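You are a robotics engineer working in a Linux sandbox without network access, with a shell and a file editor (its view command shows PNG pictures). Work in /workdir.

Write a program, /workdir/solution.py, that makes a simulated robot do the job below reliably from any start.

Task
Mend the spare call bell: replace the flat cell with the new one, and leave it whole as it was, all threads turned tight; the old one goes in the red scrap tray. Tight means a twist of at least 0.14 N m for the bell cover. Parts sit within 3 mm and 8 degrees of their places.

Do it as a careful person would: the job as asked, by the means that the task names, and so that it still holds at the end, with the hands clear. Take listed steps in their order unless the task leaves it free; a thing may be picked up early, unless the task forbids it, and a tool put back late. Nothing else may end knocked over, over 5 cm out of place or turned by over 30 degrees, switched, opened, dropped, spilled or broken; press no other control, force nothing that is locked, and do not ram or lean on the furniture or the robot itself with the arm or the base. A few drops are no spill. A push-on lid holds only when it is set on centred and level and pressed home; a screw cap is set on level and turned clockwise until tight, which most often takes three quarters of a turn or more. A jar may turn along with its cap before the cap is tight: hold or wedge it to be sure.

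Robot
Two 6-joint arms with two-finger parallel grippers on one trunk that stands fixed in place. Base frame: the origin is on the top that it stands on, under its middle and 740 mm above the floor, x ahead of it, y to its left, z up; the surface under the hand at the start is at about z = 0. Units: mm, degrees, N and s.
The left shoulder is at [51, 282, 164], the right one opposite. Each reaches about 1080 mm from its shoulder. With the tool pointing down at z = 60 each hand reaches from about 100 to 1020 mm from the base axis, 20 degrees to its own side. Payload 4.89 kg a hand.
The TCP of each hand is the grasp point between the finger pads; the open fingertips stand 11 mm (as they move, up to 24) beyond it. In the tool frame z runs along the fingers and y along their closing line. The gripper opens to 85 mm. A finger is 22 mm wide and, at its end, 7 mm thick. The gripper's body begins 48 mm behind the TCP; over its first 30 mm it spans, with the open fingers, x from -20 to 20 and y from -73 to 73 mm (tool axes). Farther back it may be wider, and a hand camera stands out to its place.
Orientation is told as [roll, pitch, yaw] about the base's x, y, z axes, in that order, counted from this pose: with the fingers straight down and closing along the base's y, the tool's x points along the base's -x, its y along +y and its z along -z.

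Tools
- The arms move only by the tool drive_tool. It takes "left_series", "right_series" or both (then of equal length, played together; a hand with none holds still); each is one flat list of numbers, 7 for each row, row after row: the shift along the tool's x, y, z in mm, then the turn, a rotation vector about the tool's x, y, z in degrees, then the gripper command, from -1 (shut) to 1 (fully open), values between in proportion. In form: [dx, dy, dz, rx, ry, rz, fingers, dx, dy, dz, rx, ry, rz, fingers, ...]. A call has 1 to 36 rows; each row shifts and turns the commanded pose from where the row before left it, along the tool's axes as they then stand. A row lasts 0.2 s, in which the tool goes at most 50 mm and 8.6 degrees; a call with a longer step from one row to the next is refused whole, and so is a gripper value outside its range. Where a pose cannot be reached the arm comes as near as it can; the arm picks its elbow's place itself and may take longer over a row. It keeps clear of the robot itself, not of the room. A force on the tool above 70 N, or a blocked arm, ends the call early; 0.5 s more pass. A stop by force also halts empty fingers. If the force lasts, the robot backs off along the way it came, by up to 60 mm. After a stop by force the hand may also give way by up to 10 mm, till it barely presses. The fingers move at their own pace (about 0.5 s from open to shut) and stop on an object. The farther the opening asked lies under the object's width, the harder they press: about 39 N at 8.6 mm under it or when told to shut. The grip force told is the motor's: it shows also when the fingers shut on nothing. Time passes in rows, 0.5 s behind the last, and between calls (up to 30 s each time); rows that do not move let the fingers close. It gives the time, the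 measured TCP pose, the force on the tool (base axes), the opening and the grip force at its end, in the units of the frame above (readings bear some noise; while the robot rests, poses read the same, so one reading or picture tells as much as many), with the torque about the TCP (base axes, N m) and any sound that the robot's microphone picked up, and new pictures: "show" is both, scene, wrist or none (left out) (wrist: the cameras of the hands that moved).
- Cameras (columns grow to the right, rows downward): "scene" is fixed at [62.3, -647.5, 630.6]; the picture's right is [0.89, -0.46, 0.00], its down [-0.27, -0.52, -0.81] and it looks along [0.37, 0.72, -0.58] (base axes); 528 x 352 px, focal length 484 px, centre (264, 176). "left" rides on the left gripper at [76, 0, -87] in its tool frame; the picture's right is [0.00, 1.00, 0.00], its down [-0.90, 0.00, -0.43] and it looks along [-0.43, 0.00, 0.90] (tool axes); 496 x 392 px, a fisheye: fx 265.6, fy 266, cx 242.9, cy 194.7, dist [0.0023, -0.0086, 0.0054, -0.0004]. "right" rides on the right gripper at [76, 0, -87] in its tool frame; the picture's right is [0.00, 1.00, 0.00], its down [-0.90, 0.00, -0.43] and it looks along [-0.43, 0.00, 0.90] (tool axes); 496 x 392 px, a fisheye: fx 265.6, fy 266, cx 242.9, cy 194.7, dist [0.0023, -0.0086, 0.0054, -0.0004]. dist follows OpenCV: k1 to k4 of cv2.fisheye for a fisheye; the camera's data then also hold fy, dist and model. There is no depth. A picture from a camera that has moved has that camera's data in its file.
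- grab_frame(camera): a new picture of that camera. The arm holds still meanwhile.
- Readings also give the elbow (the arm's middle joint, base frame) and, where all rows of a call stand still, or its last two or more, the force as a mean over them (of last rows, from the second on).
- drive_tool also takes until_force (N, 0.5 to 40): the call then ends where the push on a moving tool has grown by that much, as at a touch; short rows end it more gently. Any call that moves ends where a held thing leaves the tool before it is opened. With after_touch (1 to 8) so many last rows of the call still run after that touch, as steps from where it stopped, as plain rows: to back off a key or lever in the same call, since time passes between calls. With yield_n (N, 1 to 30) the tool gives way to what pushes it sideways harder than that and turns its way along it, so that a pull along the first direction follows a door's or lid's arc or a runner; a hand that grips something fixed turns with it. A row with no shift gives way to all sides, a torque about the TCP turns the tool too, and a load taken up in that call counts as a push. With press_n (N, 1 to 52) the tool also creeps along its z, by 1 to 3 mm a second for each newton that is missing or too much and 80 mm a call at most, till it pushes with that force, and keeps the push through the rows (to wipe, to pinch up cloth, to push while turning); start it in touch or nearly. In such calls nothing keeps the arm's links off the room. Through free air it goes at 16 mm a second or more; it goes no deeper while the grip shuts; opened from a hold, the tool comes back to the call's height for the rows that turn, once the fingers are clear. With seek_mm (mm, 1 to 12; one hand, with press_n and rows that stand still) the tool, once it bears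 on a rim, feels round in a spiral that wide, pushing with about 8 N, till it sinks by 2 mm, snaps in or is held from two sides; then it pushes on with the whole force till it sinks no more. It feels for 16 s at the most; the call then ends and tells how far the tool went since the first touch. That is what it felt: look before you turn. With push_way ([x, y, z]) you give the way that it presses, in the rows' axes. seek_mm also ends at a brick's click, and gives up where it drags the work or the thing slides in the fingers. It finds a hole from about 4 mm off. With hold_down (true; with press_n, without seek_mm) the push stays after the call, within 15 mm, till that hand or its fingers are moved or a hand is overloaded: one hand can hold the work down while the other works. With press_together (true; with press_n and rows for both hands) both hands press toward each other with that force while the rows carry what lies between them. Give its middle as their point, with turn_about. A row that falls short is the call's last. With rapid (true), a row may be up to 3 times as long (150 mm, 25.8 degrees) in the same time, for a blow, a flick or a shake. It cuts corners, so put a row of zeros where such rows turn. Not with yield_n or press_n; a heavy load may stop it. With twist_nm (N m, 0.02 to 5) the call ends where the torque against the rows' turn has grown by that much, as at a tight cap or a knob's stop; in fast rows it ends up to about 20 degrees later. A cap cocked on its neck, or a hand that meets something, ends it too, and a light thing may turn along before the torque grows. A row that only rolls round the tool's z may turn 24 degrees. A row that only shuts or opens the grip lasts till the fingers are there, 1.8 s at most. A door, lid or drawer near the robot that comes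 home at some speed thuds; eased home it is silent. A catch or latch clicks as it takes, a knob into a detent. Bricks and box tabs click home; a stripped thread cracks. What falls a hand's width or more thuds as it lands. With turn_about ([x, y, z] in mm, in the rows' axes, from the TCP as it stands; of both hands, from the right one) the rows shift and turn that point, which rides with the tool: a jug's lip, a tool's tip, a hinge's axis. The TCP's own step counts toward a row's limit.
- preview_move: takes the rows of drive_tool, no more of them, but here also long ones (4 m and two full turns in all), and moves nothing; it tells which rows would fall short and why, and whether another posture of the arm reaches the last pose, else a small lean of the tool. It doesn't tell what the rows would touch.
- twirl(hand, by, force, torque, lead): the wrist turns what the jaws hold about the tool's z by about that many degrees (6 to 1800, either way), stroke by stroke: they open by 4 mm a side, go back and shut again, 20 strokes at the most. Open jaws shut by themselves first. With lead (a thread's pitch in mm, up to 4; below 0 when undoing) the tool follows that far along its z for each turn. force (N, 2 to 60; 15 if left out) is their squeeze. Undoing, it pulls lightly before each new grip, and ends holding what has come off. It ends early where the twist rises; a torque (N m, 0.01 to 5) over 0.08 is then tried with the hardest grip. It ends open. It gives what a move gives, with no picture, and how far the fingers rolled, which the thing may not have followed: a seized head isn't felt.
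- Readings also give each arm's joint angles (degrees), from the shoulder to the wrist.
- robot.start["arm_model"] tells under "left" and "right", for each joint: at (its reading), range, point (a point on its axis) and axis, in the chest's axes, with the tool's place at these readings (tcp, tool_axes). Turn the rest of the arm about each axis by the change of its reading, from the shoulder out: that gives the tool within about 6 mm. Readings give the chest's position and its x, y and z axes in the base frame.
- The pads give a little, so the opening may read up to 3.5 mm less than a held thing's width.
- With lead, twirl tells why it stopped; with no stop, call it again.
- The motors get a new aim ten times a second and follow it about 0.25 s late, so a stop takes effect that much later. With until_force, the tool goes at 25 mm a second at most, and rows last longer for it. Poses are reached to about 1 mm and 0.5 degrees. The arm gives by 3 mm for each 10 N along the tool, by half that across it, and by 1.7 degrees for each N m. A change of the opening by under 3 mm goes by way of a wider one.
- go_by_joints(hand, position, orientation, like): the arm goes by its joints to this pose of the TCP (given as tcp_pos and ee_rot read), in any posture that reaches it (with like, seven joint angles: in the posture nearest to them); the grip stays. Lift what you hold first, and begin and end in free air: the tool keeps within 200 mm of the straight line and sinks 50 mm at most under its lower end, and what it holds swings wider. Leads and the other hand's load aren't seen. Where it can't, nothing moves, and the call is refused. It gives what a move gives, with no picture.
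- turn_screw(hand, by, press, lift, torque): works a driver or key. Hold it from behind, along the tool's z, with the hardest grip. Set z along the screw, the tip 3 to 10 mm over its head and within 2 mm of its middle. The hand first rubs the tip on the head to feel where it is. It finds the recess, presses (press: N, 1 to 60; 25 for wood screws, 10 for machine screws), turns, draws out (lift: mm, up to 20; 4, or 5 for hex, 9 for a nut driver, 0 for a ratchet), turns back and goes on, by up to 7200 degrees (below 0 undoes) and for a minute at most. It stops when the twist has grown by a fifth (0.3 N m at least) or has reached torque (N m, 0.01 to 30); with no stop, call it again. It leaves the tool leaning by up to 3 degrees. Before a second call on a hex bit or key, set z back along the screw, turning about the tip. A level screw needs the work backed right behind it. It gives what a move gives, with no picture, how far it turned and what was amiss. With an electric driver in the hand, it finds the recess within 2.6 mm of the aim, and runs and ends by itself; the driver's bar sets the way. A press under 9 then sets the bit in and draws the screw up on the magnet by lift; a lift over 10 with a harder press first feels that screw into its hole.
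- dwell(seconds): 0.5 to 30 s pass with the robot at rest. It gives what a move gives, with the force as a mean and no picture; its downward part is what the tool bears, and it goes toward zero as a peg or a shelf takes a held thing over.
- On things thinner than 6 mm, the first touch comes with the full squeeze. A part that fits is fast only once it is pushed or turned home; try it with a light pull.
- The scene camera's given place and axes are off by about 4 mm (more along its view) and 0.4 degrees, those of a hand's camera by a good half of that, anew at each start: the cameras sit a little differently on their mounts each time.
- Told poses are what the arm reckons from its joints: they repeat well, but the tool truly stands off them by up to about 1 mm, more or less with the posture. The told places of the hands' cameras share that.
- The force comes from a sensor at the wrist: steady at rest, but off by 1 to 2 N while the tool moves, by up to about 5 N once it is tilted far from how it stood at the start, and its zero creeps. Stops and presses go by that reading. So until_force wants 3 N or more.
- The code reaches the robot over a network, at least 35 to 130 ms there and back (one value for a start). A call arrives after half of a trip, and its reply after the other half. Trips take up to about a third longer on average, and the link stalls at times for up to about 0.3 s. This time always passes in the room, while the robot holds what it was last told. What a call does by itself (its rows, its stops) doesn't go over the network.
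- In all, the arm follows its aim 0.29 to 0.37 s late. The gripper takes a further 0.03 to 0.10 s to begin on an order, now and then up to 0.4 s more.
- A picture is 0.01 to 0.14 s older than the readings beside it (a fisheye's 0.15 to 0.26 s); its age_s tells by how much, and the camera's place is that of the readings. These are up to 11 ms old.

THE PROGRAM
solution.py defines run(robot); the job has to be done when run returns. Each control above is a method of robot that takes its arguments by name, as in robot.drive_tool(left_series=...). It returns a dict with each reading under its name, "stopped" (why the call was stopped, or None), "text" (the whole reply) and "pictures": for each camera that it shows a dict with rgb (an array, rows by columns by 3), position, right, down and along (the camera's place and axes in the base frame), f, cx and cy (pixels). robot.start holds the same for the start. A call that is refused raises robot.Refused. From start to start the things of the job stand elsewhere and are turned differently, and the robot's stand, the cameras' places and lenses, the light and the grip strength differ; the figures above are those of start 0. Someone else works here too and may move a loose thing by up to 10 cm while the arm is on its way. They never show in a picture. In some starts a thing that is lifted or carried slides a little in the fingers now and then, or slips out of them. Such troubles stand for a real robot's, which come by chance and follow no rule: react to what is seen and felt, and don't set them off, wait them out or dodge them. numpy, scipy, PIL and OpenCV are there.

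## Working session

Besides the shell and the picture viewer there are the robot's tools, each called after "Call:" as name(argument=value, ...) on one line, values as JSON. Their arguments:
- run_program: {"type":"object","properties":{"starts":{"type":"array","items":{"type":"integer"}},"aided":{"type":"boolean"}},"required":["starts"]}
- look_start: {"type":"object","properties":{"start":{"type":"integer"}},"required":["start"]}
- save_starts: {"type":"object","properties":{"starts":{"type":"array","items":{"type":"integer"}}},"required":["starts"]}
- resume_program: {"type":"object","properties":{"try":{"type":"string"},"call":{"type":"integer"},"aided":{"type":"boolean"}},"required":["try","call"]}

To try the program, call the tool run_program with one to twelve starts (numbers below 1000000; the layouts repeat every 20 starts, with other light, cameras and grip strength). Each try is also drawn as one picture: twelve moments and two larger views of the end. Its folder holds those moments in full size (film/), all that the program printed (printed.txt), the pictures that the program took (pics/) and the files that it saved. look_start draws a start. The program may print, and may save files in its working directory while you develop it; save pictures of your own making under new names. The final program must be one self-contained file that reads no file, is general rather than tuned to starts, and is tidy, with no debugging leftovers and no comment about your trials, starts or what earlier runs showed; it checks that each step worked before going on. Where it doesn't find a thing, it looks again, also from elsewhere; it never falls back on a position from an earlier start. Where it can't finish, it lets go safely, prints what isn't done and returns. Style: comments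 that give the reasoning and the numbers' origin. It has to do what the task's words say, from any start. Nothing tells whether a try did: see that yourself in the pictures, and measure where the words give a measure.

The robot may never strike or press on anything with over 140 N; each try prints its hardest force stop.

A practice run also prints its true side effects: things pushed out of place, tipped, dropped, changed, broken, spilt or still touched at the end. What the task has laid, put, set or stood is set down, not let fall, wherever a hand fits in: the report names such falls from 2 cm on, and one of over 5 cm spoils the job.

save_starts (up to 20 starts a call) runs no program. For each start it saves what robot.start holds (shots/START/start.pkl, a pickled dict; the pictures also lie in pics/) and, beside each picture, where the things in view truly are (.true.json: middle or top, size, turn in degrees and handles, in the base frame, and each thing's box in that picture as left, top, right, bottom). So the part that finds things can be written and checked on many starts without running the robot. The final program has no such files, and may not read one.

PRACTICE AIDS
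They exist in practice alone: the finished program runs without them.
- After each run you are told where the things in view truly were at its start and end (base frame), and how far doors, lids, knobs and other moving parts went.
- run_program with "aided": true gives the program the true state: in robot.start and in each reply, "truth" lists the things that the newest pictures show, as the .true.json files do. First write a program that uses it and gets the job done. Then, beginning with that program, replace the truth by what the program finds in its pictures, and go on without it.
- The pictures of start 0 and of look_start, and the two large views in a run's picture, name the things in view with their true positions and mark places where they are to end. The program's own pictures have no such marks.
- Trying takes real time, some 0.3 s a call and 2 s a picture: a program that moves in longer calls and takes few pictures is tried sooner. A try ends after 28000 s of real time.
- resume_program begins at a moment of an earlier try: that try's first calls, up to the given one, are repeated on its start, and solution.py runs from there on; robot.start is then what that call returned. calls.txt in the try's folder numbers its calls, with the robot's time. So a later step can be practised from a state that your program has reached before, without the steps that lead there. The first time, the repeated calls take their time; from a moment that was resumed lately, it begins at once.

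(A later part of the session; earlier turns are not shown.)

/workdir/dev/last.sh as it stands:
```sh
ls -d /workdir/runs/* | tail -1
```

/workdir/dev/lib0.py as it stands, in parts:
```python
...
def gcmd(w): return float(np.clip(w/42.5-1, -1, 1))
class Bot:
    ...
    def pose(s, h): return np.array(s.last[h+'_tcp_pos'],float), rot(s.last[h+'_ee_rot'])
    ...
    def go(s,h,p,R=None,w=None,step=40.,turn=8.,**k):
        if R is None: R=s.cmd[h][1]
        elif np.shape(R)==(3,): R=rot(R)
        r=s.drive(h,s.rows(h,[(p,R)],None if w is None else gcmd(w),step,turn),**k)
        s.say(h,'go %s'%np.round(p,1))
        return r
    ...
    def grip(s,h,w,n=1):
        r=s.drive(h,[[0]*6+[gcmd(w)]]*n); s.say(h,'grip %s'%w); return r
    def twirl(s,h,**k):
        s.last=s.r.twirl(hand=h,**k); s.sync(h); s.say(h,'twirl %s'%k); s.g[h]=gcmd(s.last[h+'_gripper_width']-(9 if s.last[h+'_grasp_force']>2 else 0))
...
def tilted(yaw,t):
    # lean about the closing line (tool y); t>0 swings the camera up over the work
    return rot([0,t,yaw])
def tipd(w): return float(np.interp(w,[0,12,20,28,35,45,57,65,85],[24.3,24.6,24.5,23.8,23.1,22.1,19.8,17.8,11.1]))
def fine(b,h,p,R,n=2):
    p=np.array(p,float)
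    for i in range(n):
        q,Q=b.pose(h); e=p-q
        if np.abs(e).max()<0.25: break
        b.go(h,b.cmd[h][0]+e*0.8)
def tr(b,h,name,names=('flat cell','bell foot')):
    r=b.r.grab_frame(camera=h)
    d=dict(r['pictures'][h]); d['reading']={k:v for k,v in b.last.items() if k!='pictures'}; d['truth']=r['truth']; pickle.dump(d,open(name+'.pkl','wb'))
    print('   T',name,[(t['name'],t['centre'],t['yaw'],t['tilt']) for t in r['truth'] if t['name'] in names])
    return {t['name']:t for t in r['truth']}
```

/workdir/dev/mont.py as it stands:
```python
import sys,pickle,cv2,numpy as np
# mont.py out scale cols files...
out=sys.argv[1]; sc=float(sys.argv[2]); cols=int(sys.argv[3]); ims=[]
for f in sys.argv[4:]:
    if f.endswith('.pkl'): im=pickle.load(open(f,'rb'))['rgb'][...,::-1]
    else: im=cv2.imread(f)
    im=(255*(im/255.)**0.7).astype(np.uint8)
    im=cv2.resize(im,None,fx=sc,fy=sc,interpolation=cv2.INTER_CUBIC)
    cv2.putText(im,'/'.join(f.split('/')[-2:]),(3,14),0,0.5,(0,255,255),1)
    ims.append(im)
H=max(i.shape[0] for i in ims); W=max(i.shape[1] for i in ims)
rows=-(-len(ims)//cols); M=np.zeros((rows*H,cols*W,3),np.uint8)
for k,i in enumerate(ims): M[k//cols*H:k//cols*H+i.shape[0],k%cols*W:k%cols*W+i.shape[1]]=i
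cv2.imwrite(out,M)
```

Call:
resume_program(try="007_start0", call=73, aided=true)

```text
start 0: the program ran to its end; ended at 185 s after 32 calls; force stops 0; side effects: bell foot is still touched; bell cell old is still touched; picture: runs/016_start0/film.png
truly, at the start (base frame, mm): bell key middle [255.0, 0.0, 49.0], turned -90.0 degrees; new cell middle [297.0, -100.0, 5.0], turned -45.0 degrees; bell cover middle [255.0, 0.0, 34.0], turned -90.0 degrees; red scrap tray top [235.0, 200.0, 4.0], turned -90.0 degrees; bell leaflet middle [502.0, -70.0, 133.0], turned -71.0 degrees; scrap tray middle [235.0, 200.0, 15.0], turned -90.0 degrees
truly, at the end (base frame, mm): switch board middle [172.0, 108.0, 7.0], turned -84.0 degrees; bell key middle [160.0, 40.0, 7.0], turned -87.0 degrees; new cell middle [297.0, -100.0, 5.0], turned -45.0 degrees; bell cover middle [161.0, -61.0, 14.0], turned 90.0 degrees; flat cell middle [255.0, -1.0, 36.0], turned -89.0 degrees; bell foot middle [254.0, 0.0, 24.0], turned -90.0 degrees; cell rest middle [235.0, -160.0, 5.0], turned -90.0 degrees; scrap tray middle [235.0, 200.0, 15.0], turned -90.0 degrees; bell leaflet middle [502.0, -70.0, 133.0], turned -71.0 degrees
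.0 []
@@ pull cmd 24.9 corner [254.8, 0.2, 23.6] F [0.2, 1.7, -4.8] 9.9 39.0 | L [256.0, 1.6, 19.3] [-0.3, 0.0, 4.9] 51.5 None
go [255.7  -9.4  51.1] | t 177.9 [255.2, -9.1, 49.9] [-0.1, 45.0, -85.6] F [-0.3, 1.5, -6.1] M [-0.15, 0.0, 0.0] w 9.9 38.4 []
@@ pull cmd 25.9 corner [254.4, 0.5, 24.7] F [-0.3, 1.5, -6.1] 9.9 38.4 | L [256.0, 1.8, 19.7] [0.4, 0.2, 5.5] 51.5 None
go [255.7  -9.4  52.1] | t 178.7 [255.7, -9.5, 50.9] [-0.1, 45.2, -85.5] F [-1.1, 4.2, -5.9] M [-0.07, 0.01, -0.02] w 9.9 38.3 []
@@ pull cmd 26.9 corner [254.9, 0.1, 25.7] F [-1.1, 4.2, -5.9] 9.9 38.3 | L [256.1, 1.7, 19.8] [0.3, -0.3, 6.0] 51.5 None
go [255.7  -9.4  53.1] | t 179.6 [255.4, -9.2, 51.8] [-0.1, 45.0, -85.6] F [-0.9, 1.2, -5.4] M [-0.18, -0.04, -0.04] w 9.9 38.7 []
@@ pull cmd 27.9 corner [254.6, 0.4, 26.6] F [-0.9, 1.2, -5.4] 9.9 38.7 | L [256.1, 1.8, 19.8] [0.4, -0.3, 5.6] 52.0 None
go [255.7  -9.4  54.1] | t 180.4 [255.9, -9.6, 54.0] [-0.1, 45.2, -85.5] F [-0.8, 3.5, -1.2] M [-0.05, -0.04, -0.05] w 9.9 38.3 ['heard: pop']
@@ pull cmd 28.9 corner [255.1, -0.0, 28.8] F [-0.8, 3.5, -1.2] 9.9 38.3 | L [256.1, 1.5, 19.0] [1.1, -0.8, 4.2] 52.0 None
go [255.7  -9.4  55.1] | t 181.3 [255.8, -9.7, 55.0] [-0.1, 45.1, -85.5] F [-0.1, 1.3, -0.9] M [-0.12, -0.05, -0.06] w 9.9 38.5 []
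@@ pull cmd 29.9 corner [255.0, -0.1, 29.8] F [-0.1, 1.3, -0.9] 9.9 38.5 | L [255.9, 1.7, 18.9] [0.6, 0.0, 3.7] 52.0 None
go [255.7  -9.4  56.1] | t 182.1 [255.8, -9.3, 56.1] [-0.1, 45.1, -85.5] F [-0.2, 1.6, -1.2] M [-0.12, -0.06, -0.06] w 9.9 38.8 []
@@ pull cmd 30.9 corner [255.0, 0.3, 30.9] F [-0.2, 1.6, -1.2] 9.9 38.8 | L [255.9, 1.7, 18.9] [0.4, 0.2, 3.7] 52.0 None
go [255.7  -9.4  57.1] | t 182.9 [255.8, -9.6, 56.9] [0.0, 45.1, -85.5] F [0.0, 1.8, -0.8] M [-0.17, -0.02, -0.05] w 9.9 39.1 []
@@ pull cmd 31.9 corner [255.0, -0.0, 31.7] F [0.0, 1.8, -0.8] 9.9 39.1 | L [255.9, 1.8, 18.9] [0.1, 0.1, 3.7] 52.0 None
go [255.7  -9.4  58.1] | t 183.8 [255.7, -9.5, 57.9] [-0.1, 45.1, -85.5] F [0.1, 1.5, -1.3] M [-0.12, -0.01, -0.03] w 9.9 38.7 []
@@ pull cmd 32.9 corner [254.9, 0.1, 32.7] F [0.1, 1.5, -1.3] 9.9 38.7 | L [255.9, 1.8, 19.0] [0.2, 0.5, 3.8] 52.0 None
go [255.7  -9.4  59.1] | t 184.6 [255.8, -9.5, 58.9] [-0.1, 45.1, -85.6] F [0.0, 1.7, -1.3] M [-0.1, -0.03, -0.06] w 9.9 38.7 []
@@ pull cmd 33.9 corner [255.0, 0.1, 33.7] F [0.0, 1.7, -1.3] 9.9 38.7 | L [255.9, 1.8, 19.0] [0.1, 0.2, 3.6] 52.0 None
   T t2 [('flat cell', [255.0, -1.0, 36.0], -89.0, 0), ('bell foot', [254.0, 0.0, 24.0], -90.0, 0)]
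```

```bash
cd /workdir; grep -E '@@| T ' $(sh dev/last.sh)/printed.txt
```

```text
@@ left touch cmd 33.0 corner [254.8, -0.3, 33.2] F [0.3, 1.2, 0.0] 12.8 0.1 | L [255.2, 1.8, 19.8] [-0.6, 0.7, 1.8] 50.4 stopped in row 8 (left hand): the force on the tool changed by as much as was asked; the commanded pose now lies on the row's line, as far along as the tool got
@@ left pressed cmd 33.0 corner [254.8, -0.3, 33.2] F [0.0, 0.9, 0.0] 12.8 0.1 | L [255.8, 1.7, 18.5] [0.9, 0.0, 14.9] 51.5 None
@@ touch cmd 23.9 corner [254.9, 0.2, 23.9] F [0.2, 2.2, 0.3] 12.8 0.1 | L [256.0, 1.7, 18.8] [0.4, 0.1, 3.7] 52.0 stopped in row 8 (right hand): the force on the tool changed by as much as was asked; the commanded pose now lies on the row's line, as far along as the tool got
@@ press cmd 21.9 corner [255.3, 0.3, 23.4] F [0.2, 1.3, 5.8] 12.8 0.0 | L [255.9, 1.7, 18.7] [1.2, -1.1, 2.5] 51.5 None
@@ press cmd 19.9 corner [255.3, 0.2, 23.4] F [0.1, 4.2, 9.3] 12.8 0.2 | L [255.9, 1.7, 18.8] [0.3, -0.4, 2.7] 51.5 None
   T t1 [('flat cell', [254.0, -1.0, 25.0], -90.0, 0), ('bell foot', [254.0, 0.0, 24.0], -90.0, 0)]
@@ shut cmd 19.9 corner [254.9, -0.1, 22.5] F [-0.5, 2.9, 9.0] 10.4 39.1 | L [256.1, 1.7, 18.9] [1.1, -0.8, 3.1] 51.5 None
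@@ pull cmd 20.9 corner [254.9, -0.0, 22.5] F [-0.9, 1.2, 6.0] 10.4 38.8 | L [256.1, 1.7, 18.9] [0.9, -0.6, 3.4] 51.5 None
@@ pull cmd 21.9 corner [254.9, 0.1, 22.6] F [-0.6, 1.2, 3.1] 10.4 38.3 | L [256.0, 1.7, 18.9] [0.8, -0.6, 3.3] 51.5 None
@@ pull cmd 22.9 corner [254.8, 0.2, 22.7] F [0.0, 1.4, 0.4] 10.4 38.8 | L [256.0, 1.8, 19.0] [0.4, -0.3, 3.3] 51.5 None
@@ pull cmd 23.9 corner [254.7, 0.3, 22.9] F [0.0, 1.2, -3.4] 10.4 38.3 | L [255.9, 1.9, 19.0] [0.2, 0.0, 3.9] 51.5 None
@@ pull cmd 24.9 corner [254.8, 0.2, 23.6] F [0.2, 1.7, -4.8] 9.9 39.0 | L [256.0, 1.6, 19.3] [-0.3, 0.0, 4.9] 51.5 None
@@ pull cmd 25.9 corner [254.4, 0.5, 24.7] F [-0.3, 1.5, -6.1] 9.9 38.4 | L [256.0, 1.8, 19.7] [0.4, 0.2, 5.5] 51.5 None
@@ pull cmd 26.9 corner [254.9, 0.1, 25.7] F [-1.1, 4.2, -5.9] 9.9 38.3 | L [256.1, 1.7, 19.8] [0.3, -0.3, 6.0] 51.5 None
@@ pull cmd 27.9 corner [254.6, 0.4, 26.6] F [-0.9, 1.2, -5.4] 9.9 38.7 | L [256.1, 1.8, 19.8] [0.4, -0.3, 5.6] 52.0 None
@@ pull cmd 28.9 corner [255.1, -0.0, 28.8] F [-0.8, 3.5, -1.2] 9.9 38.3 | L [256.1, 1.5, 19.0] [1.1, -0.8, 4.2] 52.0 None
@@ pull cmd 29.9 corner [255.0, -0.1, 29.8] F [-0.1, 1.3, -0.9] 9.9 38.5 | L [255.9, 1.7, 18.9] [0.6, 0.0, 3.7] 52.0 None
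@@ pull cmd 30.9 corner [255.0, 0.3, 30.9] F [-0.2, 1.6, -1.2] 9.9 38.8 | L [255.9, 1.7, 18.9] [0.4, 0.2, 3.7] 52.0 None
@@ pull cmd 31.9 corner [255.0, -0.0, 31.7] F [0.0, 1.8, -0.8] 9.9 39.1 | L [255.9, 1.8, 18.9] [0.1, 0.1, 3.7] 52.0 None
@@ pull cmd 32.9 corner [254.9, 0.1, 32.7] F [0.1, 1.5, -1.3] 9.9 38.7 | L [255.9, 1.8, 19.0] [0.2, 0.5, 3.8] 52.0 None
@@ pull cmd 33.9 corner [255.0, 0.1, 33.7] F [0.0, 1.7, -1.3] 9.9 38.7 | L [255.9, 1.8, 19.0] [0.1, 0.2, 3.6] 52.0 None
   T t2 [('flat cell', [255.0, -1.0, 36.0], -89.0, 0), ('bell foot', [254.0, 0.0, 24.0], -90.0, 0)]
```

```bash
cd /workdir; tail -3 runs/016_start0/calls.txt; cat > dev/e1.py <<'E'
def run(robot):
    b=Bot(robot,-1)
    h='right'; l='left'
    b.g[l]=gcmd(50)
    R=tilted(-90,45)
    c=R@np.array([-11,0,tipd(10)])
    def say(s): print('@@',s,'cmd %.1f'%(b.cmd[h][0]+c)[2],'corner',np.round(b.pose(h)[0]+c,1).tolist(),'F',b.last[h+'_force'],b.last[h+'_gripper_width'],b.last[h+'_grasp_force'],b.last['stopped'],re.findall('heard.*',b.last['text']))
    b.go(h,b.cmd[h][0]+[0,-10,15])
    b.go(l,b.cmd[l][0]+[0,30,40])
    b.go(l,[300,300,300],[0,0,-90])
    b.go(l,[350,450,300],[0,0,0])
    b.go(h,np.array([255,0,60])-c,R)
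    tr(b,h,'t0')
    b.go(h,np.array([235,200,60])-c,R)
    b.go(h,np.array([235,200,14])-c,R)
    b.go(h,np.array([235,200,2])-c,R,step=2,until_force=4); say('tray')
    b.grip(h,16)
    b.go(h,b.cmd[h][0]+[0,0,60]); tr(b,h,'t1')
    # new cell
    R2=tilted(-45,45); c2=R2@np.array([-11,0,tipd(10)])
    b.go(h,np.array([260,0,90])-c,R)
    b.go(h,np.array([297,-100,40])-c2,R2,w=20)
    T=tr(b,h,'t2',('new cell',))
    b.go(h,np.array([297,-100,6])-c2,R2)
    b.go(h,np.array([297,-100,2.8])-c2,R2,step=1); fine(b,h,np.array([297,-100,2.8])-c2,R2)
    b.grip(h,0); print('@@ corner',b.pose(h)[0]+c2)
    b.go(h,b.cmd[h][0]+[0,0,50]); tr(b,h,'t3',('new cell',))
    b.go(h,np.array([254.5,-1,50])-c,R)
    b.go(h,np.array([254.5,-1,36])-c,R); fine(b,h,np.array([254.5,-1,36])-c,R)
    T=tr(b,h,'t4',('new cell','bell foot')); say('over')
    for i in range(16):
        b.go(h,b.cmd[h][0]-[0,0,1]); say('in')
        if b.last['right_force'][2]>12: break
    T=tr(b,h,'t5',('new cell','bell foot'))
    b.go(h,b.pose(h)[0]); b.grip(h,13)
    b.go(h,b.cmd[h][0]+[0,0,15])
    T=tr(b,h,'t6',('new cell','bell foot'))
    b.grip(h,0)
    b.go(h,np.array([254.5,-0.5,34])-c,R)
    for i in range(12):
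        b.go(h,b.cmd[h][0]-[0,0,1]); say('home')
        if b.last['right_force'][2]>15: break
    b.go(h,b.cmd[h][0]+[0,0,30])
    T=tr(b,h,'t7',('new cell','bell foot'))
E
cat dev/lib0.py dev/e1.py > solution.py
```

```text
103 184.6 s drive_tool
104 184.7 s grab_frame
105 184.8 s grab_frame
```

Call:
resume_program(try="016_start0", call=103, aided=true)

```text
start 0: the program ran to its end; ended at 244 s after 64 calls; force stops 0; side effects: none; picture: runs/017_start0/film.png
truly, at the start (base frame, mm): bell key middle [255.0, 0.0, 49.0], turned -90.0 degrees; new cell middle [297.0, -100.0, 5.0], turned -45.0 degrees; bell cover middle [255.0, 0.0, 34.0], turned -90.0 degrees; red scrap tray top [235.0, 200.0, 4.0], turned -90.0 degrees; bell leaflet middle [502.0, -70.0, 133.0], turned -71.0 degrees; scrap tray middle [235.0, 200.0, 15.0], turned -90.0 degrees
truly, at the end (base frame, mm): switch board middle [172.0, 108.0, 7.0], turned -84.0 degrees; bell key middle [160.0, 40.0, 7.0], turned -87.0 degrees; new cell middle [255.0, -1.0, 25.0], turned -90.0 degrees; bell cover middle [161.0, -61.0, 14.0], turned 90.0 degrees; flat cell middle [237.0, 199.0, 9.0], turned -93.0 degrees; red scrap tray top [235.0, 200.0, 4.0], turned -90.0 degrees; bell foot middle [255.0, -1.0, 24.0], turned -90.0 degrees; cell rest middle [235.0, -160.0, 5.0], turned -90.0 degrees; scrap tray middle [235.0, 200.0, 15.0], turned -90.0 degrees; bell leaflet middle [502.0, -70.0, 133.0], turned -71.0 degrees
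3 [254.5, -10.3, 57.5] [0.4, 44.9, -89.8] F [0.1, 1.6, -0.5] M [-0.16, -0.03, -0.02] w 0.0 31.8 []
@@ home cmd 32.0 corner [254.5, -0.7, 32.4] F [0.1, 1.6, -0.5] 0.0 31.8 None []
go [254.5 -10.1  56.1] | t 235.2 [254.5, -10.3, 56.6] [0.4, 44.9, -89.8] F [0.1, 1.4, -0.3] M [-0.18, -0.03, 0.01] w 0.0 31.5 []
@@ home cmd 31.0 corner [254.5, -0.7, 31.5] F [0.1, 1.4, -0.3] 0.0 31.5 None []
go [254.5 -10.1  55.1] | t 236.0 [254.5, -10.4, 55.4] [0.4, 44.9, -89.8] F [0.0, 1.5, -0.9] M [-0.13, -0.04, -0.02] w 0.0 30.9 []
@@ home cmd 30.0 corner [254.5, -0.8, 30.3] F [0.0, 1.5, -0.9] 0.0 30.9 None []
go [254.5 -10.1  54.1] | t 236.8 [254.5, -10.5, 54.9] [0.4, 45.0, -89.8] F [0.2, 1.6, 1.1] M [-0.08, -0.06, -0.03] w 0.0 28.1 []
@@ home cmd 29.0 corner [254.5, -0.9, 29.8] F [0.2, 1.6, 1.1] 0.0 28.1 None []
go [254.5 -10.1  53.1] | t 237.7 [254.5, -10.3, 54.9] [0.4, 45.0, -89.8] F [0.1, 2.2, 2.3] M [-0.1, -0.03, -0.01] w 0.0 29.3 []
@@ home cmd 28.0 corner [254.5, -0.7, 29.8] F [0.1, 2.2, 2.3] 0.0 29.3 None []
go [254.5 -10.1  52.1] | t 238.5 [254.6, -10.3, 54.4] [0.5, 45.1, -89.7] F [0.3, 1.8, 5.0] M [-0.09, -0.02, 0.0] w 0.0 29.1 []
@@ home cmd 27.0 corner [254.6, -0.7, 29.3] F [0.3, 1.8, 5.0] 0.0 29.1 None []
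go [254.5 -10.1  51.1] | t 239.3 [254.5, -10.3, 54.1] [0.5, 45.1, -89.7] F [-0.1, 2.2, 6.4] M [-0.16, -0.03, -0.01] w 0.0 29.3 []
@@ home cmd 26.0 corner [254.5, -0.7, 29.0] F [-0.1, 2.2, 6.4] 0.0 29.3 None []
go [254.5 -10.1  50.1] | t 240.2 [254.6, -10.4, 53.8] [0.5, 45.2, -89.7] F [-0.1, 1.6, 8.9] M [-0.07, -0.03, -0.02] w 0.0 28.6 []
@@ home cmd 25.0 corner [254.6, -0.8, 28.7] F [-0.1, 1.6, 8.9] 0.0 28.6 None []
go [254.5 -10.1  49.1] | t 241.0 [254.8, -10.4, 53.6] [0.6, 45.3, -89.7] F [-0.8, 1.9, 11.6] M [-0.02, -0.04, -0.04] w 0.0 28.6 []
@@ home cmd 24.0 corner [254.8, -0.8, 28.5] F [-0.8, 1.9, 11.6] 0.0 28.6 None []
go [254.5 -10.1  48.1] | t 241.9 [254.9, -10.5, 53.6] [0.8, 45.4, -89.5] F [0.8, 0.6, 14.8] M [-0.08, -0.1, -0.09] w 0.0 29.1 []
@@ home cmd 23.0 corner [254.9, -0.9, 28.5] F [0.8, 0.6, 14.8] 0.0 29.1 None []
go [254.5 -10.1  47.1] | t 242.7 [255.2, -10.5, 53.4] [0.7, 45.5, -89.5] F [-1.0, 1.2, 18.3] M [0.03, -0.02, -0.04] w 0.0 28.5 []
@@ home cmd 22.0 corner [255.2, -0.9, 28.3] F [-1.0, 1.2, 18.3] 0.0 28.5 None []
go [254.5 -10.1  77.1] | t 243.5 [254.3, -9.9, 77.5] [0.4, 44.9, -89.8] F [0.1, 1.1, -0.9] M [-0.09, -0.01, -0.04] w 0.0 30.9 []
   T t7 [('new cell', [255.0, -1.0, 25.0], -90.0, 7), ('bell foot', [255.0, -1.0, 24.0], -90.0, 0)]
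```

```bash
cd /workdir; grep -E '@@| T ' $(sh dev/last.sh)/printed.txt; d=$(sh dev/last.sh); python3 dev/mont.py m1.png 1 4 $d/t?.pkl
```

```text
   T t0 [('flat cell', [255.0, -1.0, 63.0], -94.0, 0), ('bell foot', [255.0, 1.0, 24.0], -90.0, 0)]
@@ tray cmd 7.2 corner [235.2, 200.0, 7.2] F [0.2, 0.9, -0.6] 9.9 39.0 stopped in row 6 (right hand): the force on the tool changed by as much as was asked; the commanded pose now lies on the row's line, as far along as the tool got []
   T t1 [('flat cell', [237.0, 199.0, 9.0], -93.0, 22), ('bell foot', [255.0, 1.0, 24.0], -90.0, 0)]
   T t2 [('new cell', [297.0, -100.0, 5.0], -45.0, 0)]
@@ corner [296.725      -99.925        3.16235393]
   T t3 [('new cell', [296.0, -100.0, 56.0], -46.0, 4)]
   T t4 [('new cell', [255.0, 0.0, 38.0], -91.0, 3), ('bell foot', [255.0, 1.0, 24.0], -90.0, 0)]
@@ over cmd 35.9 corner [254.9, -0.1, 36.3] F [0.1, 1.5, -0.5] 9.9 39.2 None []
@@ in cmd 34.9 corner [254.9, -0.3, 35.1] F [0.3, 1.2, -0.3] 9.9 38.5 None []
@@ in cmd 33.9 corner [254.9, -0.2, 34.2] F [0.4, 1.0, -1.1] 9.9 38.9 None []
@@ in cmd 32.9 corner [254.8, -0.3, 33.0] F [0.4, 1.1, -0.8] 9.9 38.7 None []
@@ in cmd 31.9 corner [254.8, -0.3, 32.9] F [0.4, 1.3, -0.7] 9.9 38.4 None []
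@@ in cmd 30.9 corner [254.8, -0.3, 31.9] F [0.3, 1.0, -1.4] 9.9 38.1 None []
@@ in cmd 29.9 corner [254.7, -0.3, 30.9] F [0.1, 1.0, -1.1] 9.9 38.0 None []
@@ in cmd 28.9 corner [254.9, -0.3, 29.8] F [0.3, 1.0, -1.0] 9.9 38.2 None []
@@ in cmd 27.9 corner [254.8, -0.3, 28.8] F [0.4, 1.3, -0.3] 9.9 39.1 None []
@@ in cmd 26.9 corner [254.8, -0.2, 28.1] F [0.6, 1.6, 1.1] 9.9 38.8 None []
@@ in cmd 25.9 corner [254.8, -0.4, 27.4] F [0.1, 1.7, 2.4] 9.9 38.2 None []
@@ in cmd 24.9 corner [254.7, -0.4, 26.7] F [0.3, 2.0, 4.0] 9.9 38.5 None []
@@ in cmd 23.9 corner [254.8, -0.4, 26.3] F [0.0, 1.9, 4.8] 9.9 38.6 None []
@@ in cmd 22.9 corner [255.1, -0.4, 24.5] F [-0.1, 2.3, 4.4] 9.9 38.8 None []
@@ in cmd 21.9 corner [255.1, -0.4, 24.3] F [0.1, 2.5, 5.6] 9.9 39.0 None []
@@ in cmd 20.9 corner [254.8, -0.7, 23.4] F [-0.8, 2.2, 4.5] 9.9 38.9 None ['heard: snap']
@@ in cmd 19.9 corner [254.7, -0.7, 23.3] F [-0.6, 2.6, 9.4] 9.9 39.2 None []
   T t5 [('new cell', [255.0, -1.0, 25.0], -91.0, 3), ('bell foot', [255.0, 0.0, 24.0], -90.0, 0)]
   T t6 [('new cell', [255.0, -1.0, 25.0], -90.0, 3), ('bell foot', [256.0, 0.0, 24.0], -90.0, 0)]
@@ home cmd 33.0 corner [254.5, -0.7, 33.5] F [0.2, 1.9, -0.9] 0.0 31.7 None []
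@@ home cmd 32.0 corner [254.5, -0.7, 32.4] F [0.1, 1.6, -0.5] 0.0 31.8 None []
@@ home cmd 31.0 corner [254.5, -0.7, 31.5] F [0.1, 1.4, -0.3] 0.0 31.5 None []
@@ home cmd 30.0 corner [254.5, -0.8, 30.3] F [0.0, 1.5, -0.9] 0.0 30.9 None []
@@ home cmd 29.0 corner [254.5, -0.9, 29.8] F [0.2, 1.6, 1.1] 0.0 28.1 None []
@@ home cmd 28.0 corner [254.5, -0.7, 29.8] F [0.1, 2.2, 2.3] 0.0 29.3 None []
@@ home cmd 27.0 corner [254.6, -0.7, 29.3] F [0.3, 1.8, 5.0] 0.0 29.1 None []
@@ home cmd 26.0 corner [254.5, -0.7, 29.0] F [-0.1, 2.2, 6.4] 0.0 29.3 None []
@@ home cmd 25.0 corner [254.6, -0.8, 28.7] F [-0.1, 1.6, 8.9] 0.0 28.6 None []
@@ home cmd 24.0 corner [254.8, -0.8, 28.5] F [-0.8, 1.9, 11.6] 0.0 28.6 None []
@@ home cmd 23.0 corner [254.9, -0.9, 28.5] F [0.8, 0.6, 14.8] 0.0 29.1 None []
@@ home cmd 22.0 corner [255.2, -0.9, 28.3] F [-1.0, 1.2, 18.3] 0.0 28.5 None []
   T t7 [('new cell', [255.0, -1.0, 25.0], -90.0, 7), ('bell foot', [255.0, -1.0, 24.0], -90.0, 0)]
```

View /workdir/m1.png

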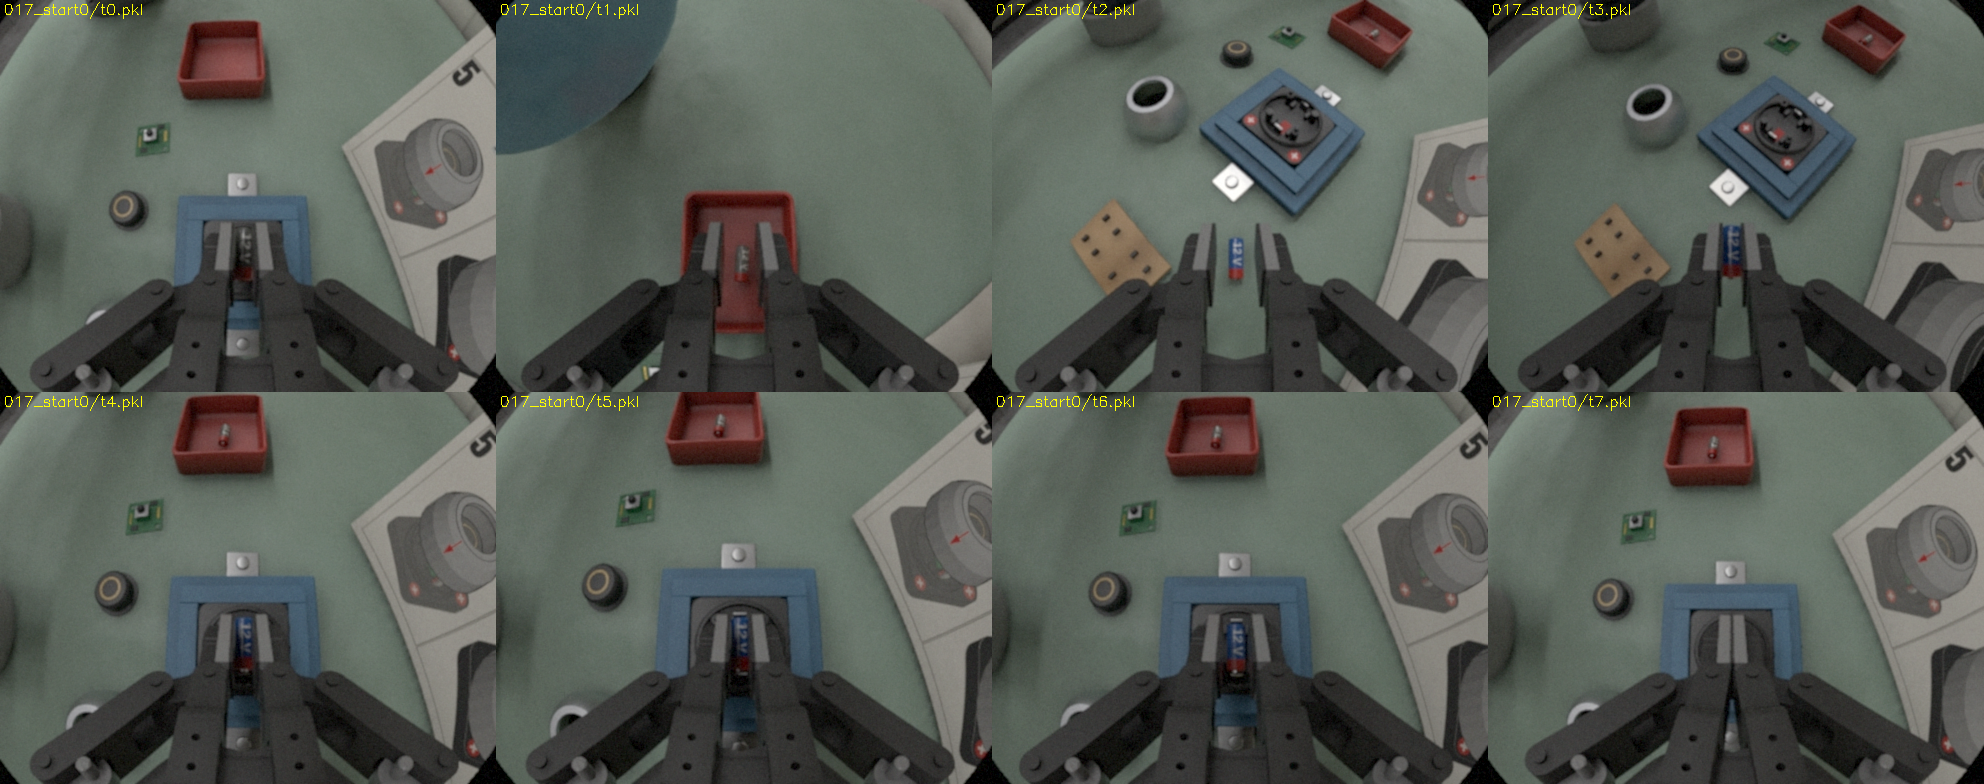

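```bash
cd /workdir; tail -2 runs/017_start0/calls.txt; cat > dev/e1.py <<'E'
def run(robot):
    b=Bot(robot,-1)
    h='right'; l='left'
    def say(s): print('@@',s,'cmd %.1f'%(b.cmd[h][0])[2],'tcp',b.last[h+'_tcp_pos'],b.last[h+'_ee_rot'],'F',b.last[h+'_force'],b.last[h+'_moment'],b.last[h+'_gripper_width'],b.last[h+'_grasp_force'],b.last['stopped'],re.findall('heard.*',b.last['text']))
    N=('switch board','bell foot','bell key','bell cover','new cell')
    b.go(h,[255,0,110],[0,0,0],w=24)
    b.go(h,[172+30,108,70],[0,0,6]); T=tr(b,h,'t0',N)
    b.go(h,[172,108,50],[0,0,6]); T=tr(b,h,'t1',N)
    b.go(h,[172,108,29],step=3); fine(b,h,[172,108,28.5],None)
    b.grip(h,6); say('board')
    b.go(h,b.cmd[h][0]+[0,0,50]); tr(b,h,'t2',N)
    b.go(h,[255.5,0,80],[0,0,0])
    b.go(h,[255.5,0,68]); fine(b,h,[255.5,0,68],None); tr(b,h,'t3',N)
    for i in range(12):
        b.go(h,b.cmd[h][0]-[0,0,1]); say('in')
        if b.last['right_force'][2]>7: break
    tr(b,h,'t4',N)
    b.go(h,b.pose(h)[0]); b.grip(h,24)
    b.go(h,b.cmd[h][0]+[20,0,40]); tr(b,h,'t5',N)
    b.go(h,[160,40,70],w=45)
    b.go(h,[160,40,28.6]); fine(b,h,[160,40,28.6],None)
    b.grip(h,24); say('key')
    b.go(h,[160,40,95]); b.go(h,[255.5,0,95]); b.go(h,[255.5,0,80]);  fine(b,h,[255.5,0,80],None); tr(b,h,'t6',N)
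    for i in range(14):
        b.go(h,b.cmd[h][0]-[0,0,1]); say('in')
        if b.last['right_force'][2]>3: break
    b.go(h,b.pose(h)[0]); b.grip(h,45)
    b.go(h,b.cmd[h][0]+[0,0,30]); tr(b,h,'t7',N)
    b.go(h,[161,-61,100],w=75)
    b.go(h,[161,-61,24.5]); fine(b,h,[161,-61,24.5],None)
    b.grip(h,50); say('cover')
    b.go(h,[161,-61,90]); b.go(h,[255.5,0,90]); fine(b,h,[255.5,0,90],None); tr(b,h,'t8',N)
    b.go(h,[255.5,0,62],step=4); fine(b,h,[255.5,0,60],None); say('over')
    for i in range(16):
        b.go(h,b.cmd[h][0]-[0,0,1]); say('in')
        if b.last['right_force'][2]>5: break
    tr(b,h,'t9',N)
    for k in range(3):
        b.twirl(h,by=1080,force=20,torque=0.25,lead=2); say('twirl'); print('@@',b.last['text'].split('\n')[-3:])
        if 'tight' in b.last['text'] or b.last['stopped']: break
    b.go(h,b.cmd[h][0]+[0,0,60],w=75); tr(b,h,'ta',N)
E
cat dev/lib0.py dev/e1.py > solution.py
```

```text
166 243.5 s drive_tool
167 243.6 s grab_frame
```

Call:
resume_program(try="017_start0", call=166, aided=true)

```text
start 0: the program ran to its end; ended at 377 s after 88 calls; force stops 0; side effects: none; picture: runs/018_start0/film.png
truly, at the start (base frame, mm): bell key middle [255.0, 0.0, 49.0], turned -90.0 degrees; new cell middle [297.0, -100.0, 5.0], turned -45.0 degrees; bell cover middle [255.0, 0.0, 34.0], turned -90.0 degrees; red scrap tray top [235.0, 200.0, 4.0], turned -90.0 degrees; bell leaflet middle [502.0, -70.0, 133.0], turned -71.0 degrees; scrap tray middle [235.0, 200.0, 15.0], turned -90.0 degrees
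truly, at the end (base frame, mm): switch board middle [255.0, 0.0, 39.0], turned -91.0 degrees; bell key middle [255.0, 0.0, 49.0], turned -89.0 degrees; new cell middle [255.0, -1.0, 25.0], turned -90.0 degrees; bell cover middle [255.0, 0.0, 34.0], turned 89.0 degrees; flat cell middle [237.0, 199.0, 9.0], turned -93.0 degrees; red scrap tray top [235.0, 200.0, 4.0], turned -90.0 degrees; bell foot middle [255.0, 0.0, 24.0], turned -90.0 degrees; cell rest middle [235.0, -160.0, 5.0], turned -90.0 degrees; scrap tray middle [235.0, 200.0, 15.0], turned -90.0 degrees; bell leaflet middle [502.0, -70.0, 133.0], turned -71.0 degrees
 tcp [256.1, -0.6, 52.1] [0.0, 0.1, 0.2] F [0.0, 0.6, -0.1] [-0.11, 0.0, 0.0] 56.8 22.9 None []
go [ 2.564e+02 -1.000e-01  5.060e+01] | t 314.6 [256.0, -0.3, 50.8] [0.0, 0.1, 0.2] F [-0.7, 0.6, -0.4] M [-0.1, -0.13, 0.01] w 56.8 23.4 []
@@ in cmd 50.6 tcp [256.0, -0.3, 50.8] [0.0, 0.1, 0.2] F [-0.7, 0.6, -0.4] [-0.1, -0.13, 0.01] 56.8 23.4 None []
go [ 2.564e+02 -1.000e-01  4.960e+01] | t 315.5 [256.2, -0.4, 49.9] [0.0, 0.1, 0.2] F [-0.3, 0.2, 0.2] M [-0.07, -0.06, 0.0] w 56.8 23.6 []
@@ in cmd 49.6 tcp [256.2, -0.4, 49.9] [0.0, 0.1, 0.2] F [-0.3, 0.2, 0.2] [-0.07, -0.06, 0.0] 56.8 23.6 None []
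go [ 2.564e+02 -1.000e-01  4.860e+01] | t 316.3 [255.9, -0.4, 48.6] [0.0, 0.1, 0.2] F [-1.0, 0.8, 0.3] M [-0.12, -0.03, 0.01] w 56.8 23.2 []
@@ in cmd 48.6 tcp [255.9, -0.4, 48.6] [0.0, 0.1, 0.2] F [-1.0, 0.8, 0.3] [-0.12, -0.03, 0.01] 56.8 23.2 None []
go [ 2.564e+02 -1.000e-01  4.760e+01] | t 317.1 [255.9, -0.3, 48.5] [-0.1, 0.1, 0.2] F [-1.3, 0.7, 2.6] M [-0.2, -0.05, 0.0] w 56.8 23.4 []
@@ in cmd 47.6 tcp [255.9, -0.3, 48.5] [-0.1, 0.1, 0.2] F [-1.3, 0.7, 2.6] [-0.2, -0.05, 0.0] 56.8 23.4 None []
go [ 2.564e+02 -1.000e-01  4.660e+01] | t 318.0 [255.9, -0.3, 48.4] [-0.1, 0.1, 0.2] F [-1.5, -0.1, 6.0] M [-0.22, -0.01, 0.01] w 56.8 23.3 []
@@ in cmd 46.6 tcp [255.9, -0.3, 48.4] [-0.1, 0.1, 0.2] F [-1.5, -0.1, 6.0] [-0.22, -0.01, 0.01] 56.8 23.3 None []
   T t9 [('switch board', [256.0, -1.0, 39.0], -90.0, 0), ('bell key', [256.0, 0.0, 49.0], -87.0, 0), ('new cell', [255.0, -1.0, 25.0], -90.0, 7), ('bell cover', [256.0, -1.0, 38.0], 90.0, 0), ('bell foot', [256.0, -1.0, 24.0], -90.0, 0)]
twirl {'by': 1080, 'force': 20, 'torque': 0.25, 'lead': 2} | t 375.2 [255.5, 1.0, 48.0] [-0.2, 0.1, 42.3] F [-0.1, 0.6, -0.5] M [-0.1, -0.01, 0.0] w 70.4 0.1 ['fingers rolled: 722.0', 'strokes: 7', 'stopped: the twist at the wrist rose to the torque asked for']
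@@ twirl cmd 48.0 tcp [255.5, 1.0, 48.0] [-0.2, 0.1, 42.3] F [-0.1, 0.6, -0.5] [-0.1, -0.01, 0.0] 70.4 0.1 the twist at the wrist rose to the torque asked for []
@@ ['fingers rolled: 722.0', 'strokes: 7', 'stopped: the twist at the wrist rose to the torque asked for']
go [255.5   1.  108. ] | t 376.8 [255.4, 0.6, 108.3] [-0.2, 0.1, 42.3] F [-0.4, 0.0, -0.9] M [-0.05, -0.04, 0.02] w 75.5 0.1 []
   T ta [('switch board', [255.0, 0.0, 39.0], -91.0, 0), ('bell key', [255.0, 0.0, 49.0], -89.0, 0), ('new cell', [255.0, -1.0, 25.0], -90.0, 8), ('bell cover', [255.0, 0.0, 34.0], 89.0, 0), ('bell foot', [255.0, 0.0, 24.0], -90.0, 0)]
```

```bash
cd /workdir; grep -E '@@| T ' $(sh dev/last.sh)/printed.txt; d=$(sh dev/last.sh); python3 dev/mont.py m1.png 1 4 $d/t?.pkl
```

```text
   T t0 [('switch board', [172.0, 108.0, 7.0], -84.0, 0), ('bell key', [160.0, 40.0, 7.0], -87.0, 0), ('new cell', [255.0, -1.0, 25.0], -90.0, 7), ('bell cover', [161.0, -61.0, 14.0], 90.0, 0), ('bell foot', [255.0, -1.0, 24.0], -90.0, 0)]
   T t1 [('switch board', [172.0, 108.0, 7.0], -84.0, 0), ('bell key', [160.0, 40.0, 7.0], -87.0, 0), ('new cell', [255.0, -1.0, 25.0], -90.0, 7), ('bell cover', [161.0, -61.0, 14.0], 90.0, 0), ('bell foot', [255.0, -1.0, 24.0], -90.0, 0)]
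@@ board cmd 27.6 tcp [172.1, 108.3, 28.3] [0.1, 0.0, 6.1] F [-0.7, 0.1, -1.1] [-0.02, -0.11, 0.03] 12.0 22.5 None []
   T t2 [('switch board', [172.0, 107.0, 57.0], -84.0, 0), ('bell key', [160.0, 40.0, 7.0], -87.0, 0), ('new cell', [255.0, -1.0, 25.0], -90.0, 7), ('bell cover', [161.0, -61.0, 14.0], 90.0, 0), ('bell foot', [255.0, -1.0, 24.0], -90.0, 0)]
   T t3 [('switch board', [256.0, 0.0, 48.0], -90.0, 0), ('bell key', [160.0, 40.0, 7.0], -87.0, 0), ('new cell', [255.0, -1.0, 25.0], -90.0, 7), ('bell cover', [161.0, -61.0, 14.0], 90.0, 0), ('bell foot', [255.0, -1.0, 24.0], -90.0, 0)]
@@ in cmd 66.4 tcp [255.5, 0.5, 67.4] [0.1, 0.0, 0.2] F [-0.2, 0.3, -0.4] [-0.09, -0.05, 0.02] 12.0 22.8 None []
@@ in cmd 65.4 tcp [255.4, 0.5, 66.3] [0.1, 0.0, 0.2] F [0.2, 1.0, -0.5] [-0.16, 0.02, 0.02] 12.0 22.9 None []
@@ in cmd 64.4 tcp [255.4, 0.2, 65.2] [0.1, 0.0, 0.2] F [-0.1, 0.2, -0.8] [-0.05, -0.04, 0.0] 12.0 22.7 None []
@@ in cmd 63.4 tcp [255.3, 0.2, 64.1] [0.1, 0.0, 0.2] F [-0.1, -0.2, -0.7] [0.01, -0.02, 0.04] 12.0 22.9 None []
@@ in cmd 62.4 tcp [255.3, 0.4, 63.2] [0.2, 0.0, 0.2] F [-0.8, 0.2, 0.0] [-0.07, -0.13, 0.01] 12.0 22.5 None []
@@ in cmd 61.4 tcp [255.5, 0.4, 62.2] [0.2, 0.0, 0.2] F [-0.1, 0.5, -0.3] [-0.1, -0.03, 0.02] 12.0 22.8 None []
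@@ in cmd 60.4 tcp [255.6, 0.3, 60.8] [0.2, 0.0, 0.2] F [0.0, 0.0, -0.2] [-0.02, -0.01, 0.02] 12.0 22.7 None []
@@ in cmd 59.4 tcp [255.4, 0.4, 60.2] [0.1, 0.0, 0.2] F [0.0, -0.6, 0.7] [0.05, 0.02, 0.0] 12.0 22.5 None []
@@ in cmd 58.4 tcp [255.4, 0.4, 60.2] [0.1, 0.0, 0.2] F [-0.4, -0.8, 2.6] [0.0, -0.01, 0.01] 12.0 22.8 None []
@@ in cmd 57.4 tcp [255.5, 0.5, 60.1] [0.1, 0.0, 0.2] F [-0.7, -1.4, 5.4] [0.01, 0.03, 0.01] 12.0 22.7 None []
@@ in cmd 56.4 tcp [255.5, 0.6, 60.1] [0.1, 0.0, 0.2] F [-1.4, -2.2, 7.8] [0.01, -0.01, 0.02] 12.0 22.9 None []
   T t4 [('switch board', [256.0, 0.0, 39.0], -90.0, 0), ('bell key', [160.0, 40.0, 7.0], -87.0, 0), ('new cell', [255.0, -1.0, 25.0], -90.0, 7), ('bell cover', [161.0, -61.0, 14.0], 90.0, 0), ('bell foot', [256.0, 0.0, 24.0], -90.0, 0)]
   T t5 [('switch board', [256.0, -1.0, 39.0], -90.0, 0), ('bell key', [160.0, 40.0, 7.0], -87.0, 0), ('new cell', [255.0, -1.0, 25.0], -90.0, 7), ('bell cover', [161.0, -61.0, 14.0], 90.0, 0), ('bell foot', [256.0, -1.0, 24.0], -90.0, 0)]
@@ key cmd 28.4 tcp [159.4, 39.4, 29.3] [0.2, 0.0, 0.2] F [-0.2, 0.8, -0.7] [-0.15, -0.01, -0.01] 28.8 13.3 None []
   T t6 [('switch board', [256.0, -1.0, 39.0], -90.0, 0), ('bell key', [256.0, 0.0, 58.0], -87.0, 0), ('new cell', [255.0, -1.0, 25.0], -90.0, 7), ('bell cover', [161.0, -61.0, 14.0], 90.0, 0), ('bell foot', [256.0, -1.0, 24.0], -90.0, 0)]
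@@ in cmd 78.5 tcp [255.6, 0.2, 79.2] [0.2, 0.0, 0.2] F [0.2, 0.1, -0.4] [-0.02, 0.01, 0.01] 28.8 13.7 None []
@@ in cmd 77.5 tcp [255.7, 0.2, 78.1] [0.2, 0.0, 0.2] F [-0.5, 0.3, -0.7] [-0.04, -0.09, 0.02] 28.8 14.0 None []
@@ in cmd 76.5 tcp [255.7, 0.1, 77.4] [0.2, 0.0, 0.2] F [0.2, 0.0, -0.5] [0.0, 0.02, 0.03] 28.8 14.5 None []
@@ in cmd 75.5 tcp [255.7, 0.3, 76.0] [0.2, 0.0, 0.2] F [0.0, 0.6, -0.6] [-0.1, -0.01, 0.03] 28.8 14.4 None []
@@ in cmd 74.5 tcp [255.7, 0.5, 75.1] [0.2, 0.0, 0.2] F [0.0, 0.3, -0.5] [-0.07, -0.02, 0.02] 28.8 14.3 None []
@@ in cmd 73.5 tcp [255.7, 0.4, 73.9] [0.2, 0.0, 0.2] F [-0.2, 0.8, -0.3] [-0.14, -0.04, -0.01] 28.8 14.4 None []
@@ in cmd 72.5 tcp [255.5, 0.3, 72.9] [0.2, 0.0, 0.2] F [-0.1, -0.1, -0.8] [-0.02, -0.03, 0.01] 28.8 14.1 None []
@@ in cmd 71.5 tcp [255.8, 0.2, 72.0] [0.2, 0.0, 0.2] F [-0.8, -0.1, -0.1] [-0.01, -0.13, 0.01] 28.8 14.3 None []
@@ in cmd 70.5 tcp [255.6, 0.4, 71.0] [0.2, 0.0, 0.2] F [-0.2, 0.2, 0.1] [-0.05, -0.04, 0.0] 28.8 13.9 None []
@@ in cmd 69.5 tcp [255.6, 0.4, 70.9] [0.2, 0.0, 0.2] F [-0.4, -0.2, 2.4] [-0.03, -0.03, 0.01] 28.8 13.9 None []
@@ in cmd 68.5 tcp [255.7, 0.5, 70.9] [0.2, 0.0, 0.2] F [-0.3, -0.5, 4.8] [-0.08, 0.07, 0.01] 28.8 14.1 None []
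   T t7 [('switch board', [256.0, 0.0, 39.0], -90.0, 0), ('bell key', [256.0, 0.0, 49.0], -87.0, 0), ('new cell', [255.0, -1.0, 25.0], -90.0, 7), ('bell cover', [161.0, -61.0, 14.0], 90.0, 0), ('bell foot', [256.0, -1.0, 24.0], -90.0, 0)]
@@ cover cmd 23.8 tcp [160.7, -61.4, 24.4] [0.0, 0.1, 0.2] F [-0.6, 0.2, 0.0] [-0.04, -0.11, 0.0] 56.8 23.2 None []
   T t8 [('switch board', [256.0, 0.0, 39.0], -90.0, 0), ('bell key', [256.0, 0.0, 49.0], -87.0, 0), ('new cell', [255.0, -1.0, 25.0], -90.0, 7), ('bell cover', [256.0, -1.0, 79.0], 90.0, 0), ('bell foot', [256.0, -1.0, 24.0], -90.0, 0)]
@@ over cmd 59.6 tcp [255.7, -0.4, 59.7] [0.0, 0.1, 0.2] F [-0.3, 0.2, -0.7] [-0.04, -0.05, 0.02] 56.8 22.7 None []
@@ in cmd 58.6 tcp [256.1, -0.3, 58.8] [0.0, 0.1, 0.2] F [0.2, 0.7, -1.3] [-0.13, 0.0, 0.0] 56.8 23.2 None []
@@ in cmd 57.6 tcp [256.0, -0.5, 57.4] [0.0, 0.1, 0.2] F [0.3, 0.1, -0.7] [-0.04, 0.05, 0.01] 56.8 23.1 None []
@@ in cmd 56.6 tcp [256.0, -0.7, 56.6] [0.0, 0.1, 0.2] F [0.0, 0.8, -0.5] [-0.14, -0.01, 0.02] 56.8 22.6 None []
@@ in cmd 55.6 tcp [255.9, -0.6, 55.4] [0.0, 0.1, 0.2] F [0.1, 0.8, -0.1] [-0.14, 0.02, 0.03] 56.8 23.5 None []
@@ in cmd 54.6 tcp [255.8, -0.5, 54.4] [0.0, 0.1, 0.2] F [0.3, 0.4, -0.1] [-0.09, 0.02, 0.01] 56.8 23.1 None []
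@@ in cmd 53.6 tcp [256.0, -0.7, 53.2] [0.0, 0.1, 0.2] F [0.0, 0.5, -0.7] [-0.1, 0.0, 0.01] 56.8 22.9 None []
@@ in cmd 52.6 tcp [256.0, -0.7, 53.3] [0.0, 0.1, 0.2] F [0.1, 0.5, -1.0] [-0.09, 0.01, 0.01] 56.8 23.3 None []
@@ in cmd 51.6 tcp [256.1, -0.6, 52.1] [0.0, 0.1, 0.2] F [0.0, 0.6, -0.1] [-0.11, 0.0, 0.0] 56.8 22.9 None []
@@ in cmd 50.6 tcp [256.0, -0.3, 50.8] [0.0, 0.1, 0.2] F [-0.7, 0.6, -0.4] [-0.1, -0.13, 0.01] 56.8 23.4 None []
@@ in cmd 49.6 tcp [256.2, -0.4, 49.9] [0.0, 0.1, 0.2] F [-0.3, 0.2, 0.2] [-0.07, -0.06, 0.0] 56.8 23.6 None []
@@ in cmd 48.6 tcp [255.9, -0.4, 48.6] [0.0, 0.1, 0.2] F [-1.0, 0.8, 0.3] [-0.12, -0.03, 0.01] 56.8 23.2 None []
@@ in cmd 47.6 tcp [255.9, -0.3, 48.5] [-0.1, 0.1, 0.2] F [-1.3, 0.7, 2.6] [-0.2, -0.05, 0.0] 56.8 23.4 None []
@@ in cmd 46.6 tcp [255.9, -0.3, 48.4] [-0.1, 0.1, 0.2] F [-1.5, -0.1, 6.0] [-0.22, -0.01, 0.01] 56.8 23.3 None []
   T t9 [('switch board', [256.0, -1.0, 39.0], -90.0, 0), ('bell key', [256.0, 0.0, 49.0], -87.0, 0), ('new cell', [255.0, -1.0, 25.0], -90.0, 7), ('bell cover', [256.0, -1.0, 38.0], 90.0, 0), ('bell foot', [256.0, -1.0, 24.0], -90.0, 0)]
@@ twirl cmd 48.0 tcp [255.5, 1.0, 48.0] [-0.2, 0.1, 42.3] F [-0.1, 0.6, -0.5] [-0.1, -0.01, 0.0] 70.4 0.1 the twist at the wrist rose to the torque asked for []
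@@ ['fingers rolled: 722.0', 'strokes: 7', 'stopped: the twist at the wrist rose to the torque asked for']
   T ta [('switch board', [255.0, 0.0, 39.0], -91.0, 0), ('bell key', [255.0, 0.0, 49.0], -89.0, 0), ('new cell', [255.0, -1.0, 25.0], -90.0, 8), ('bell cover', [255.0, 0.0, 34.0], 89.0, 0), ('bell foot', [255.0, 0.0, 24.0], -90.0, 0)]
```

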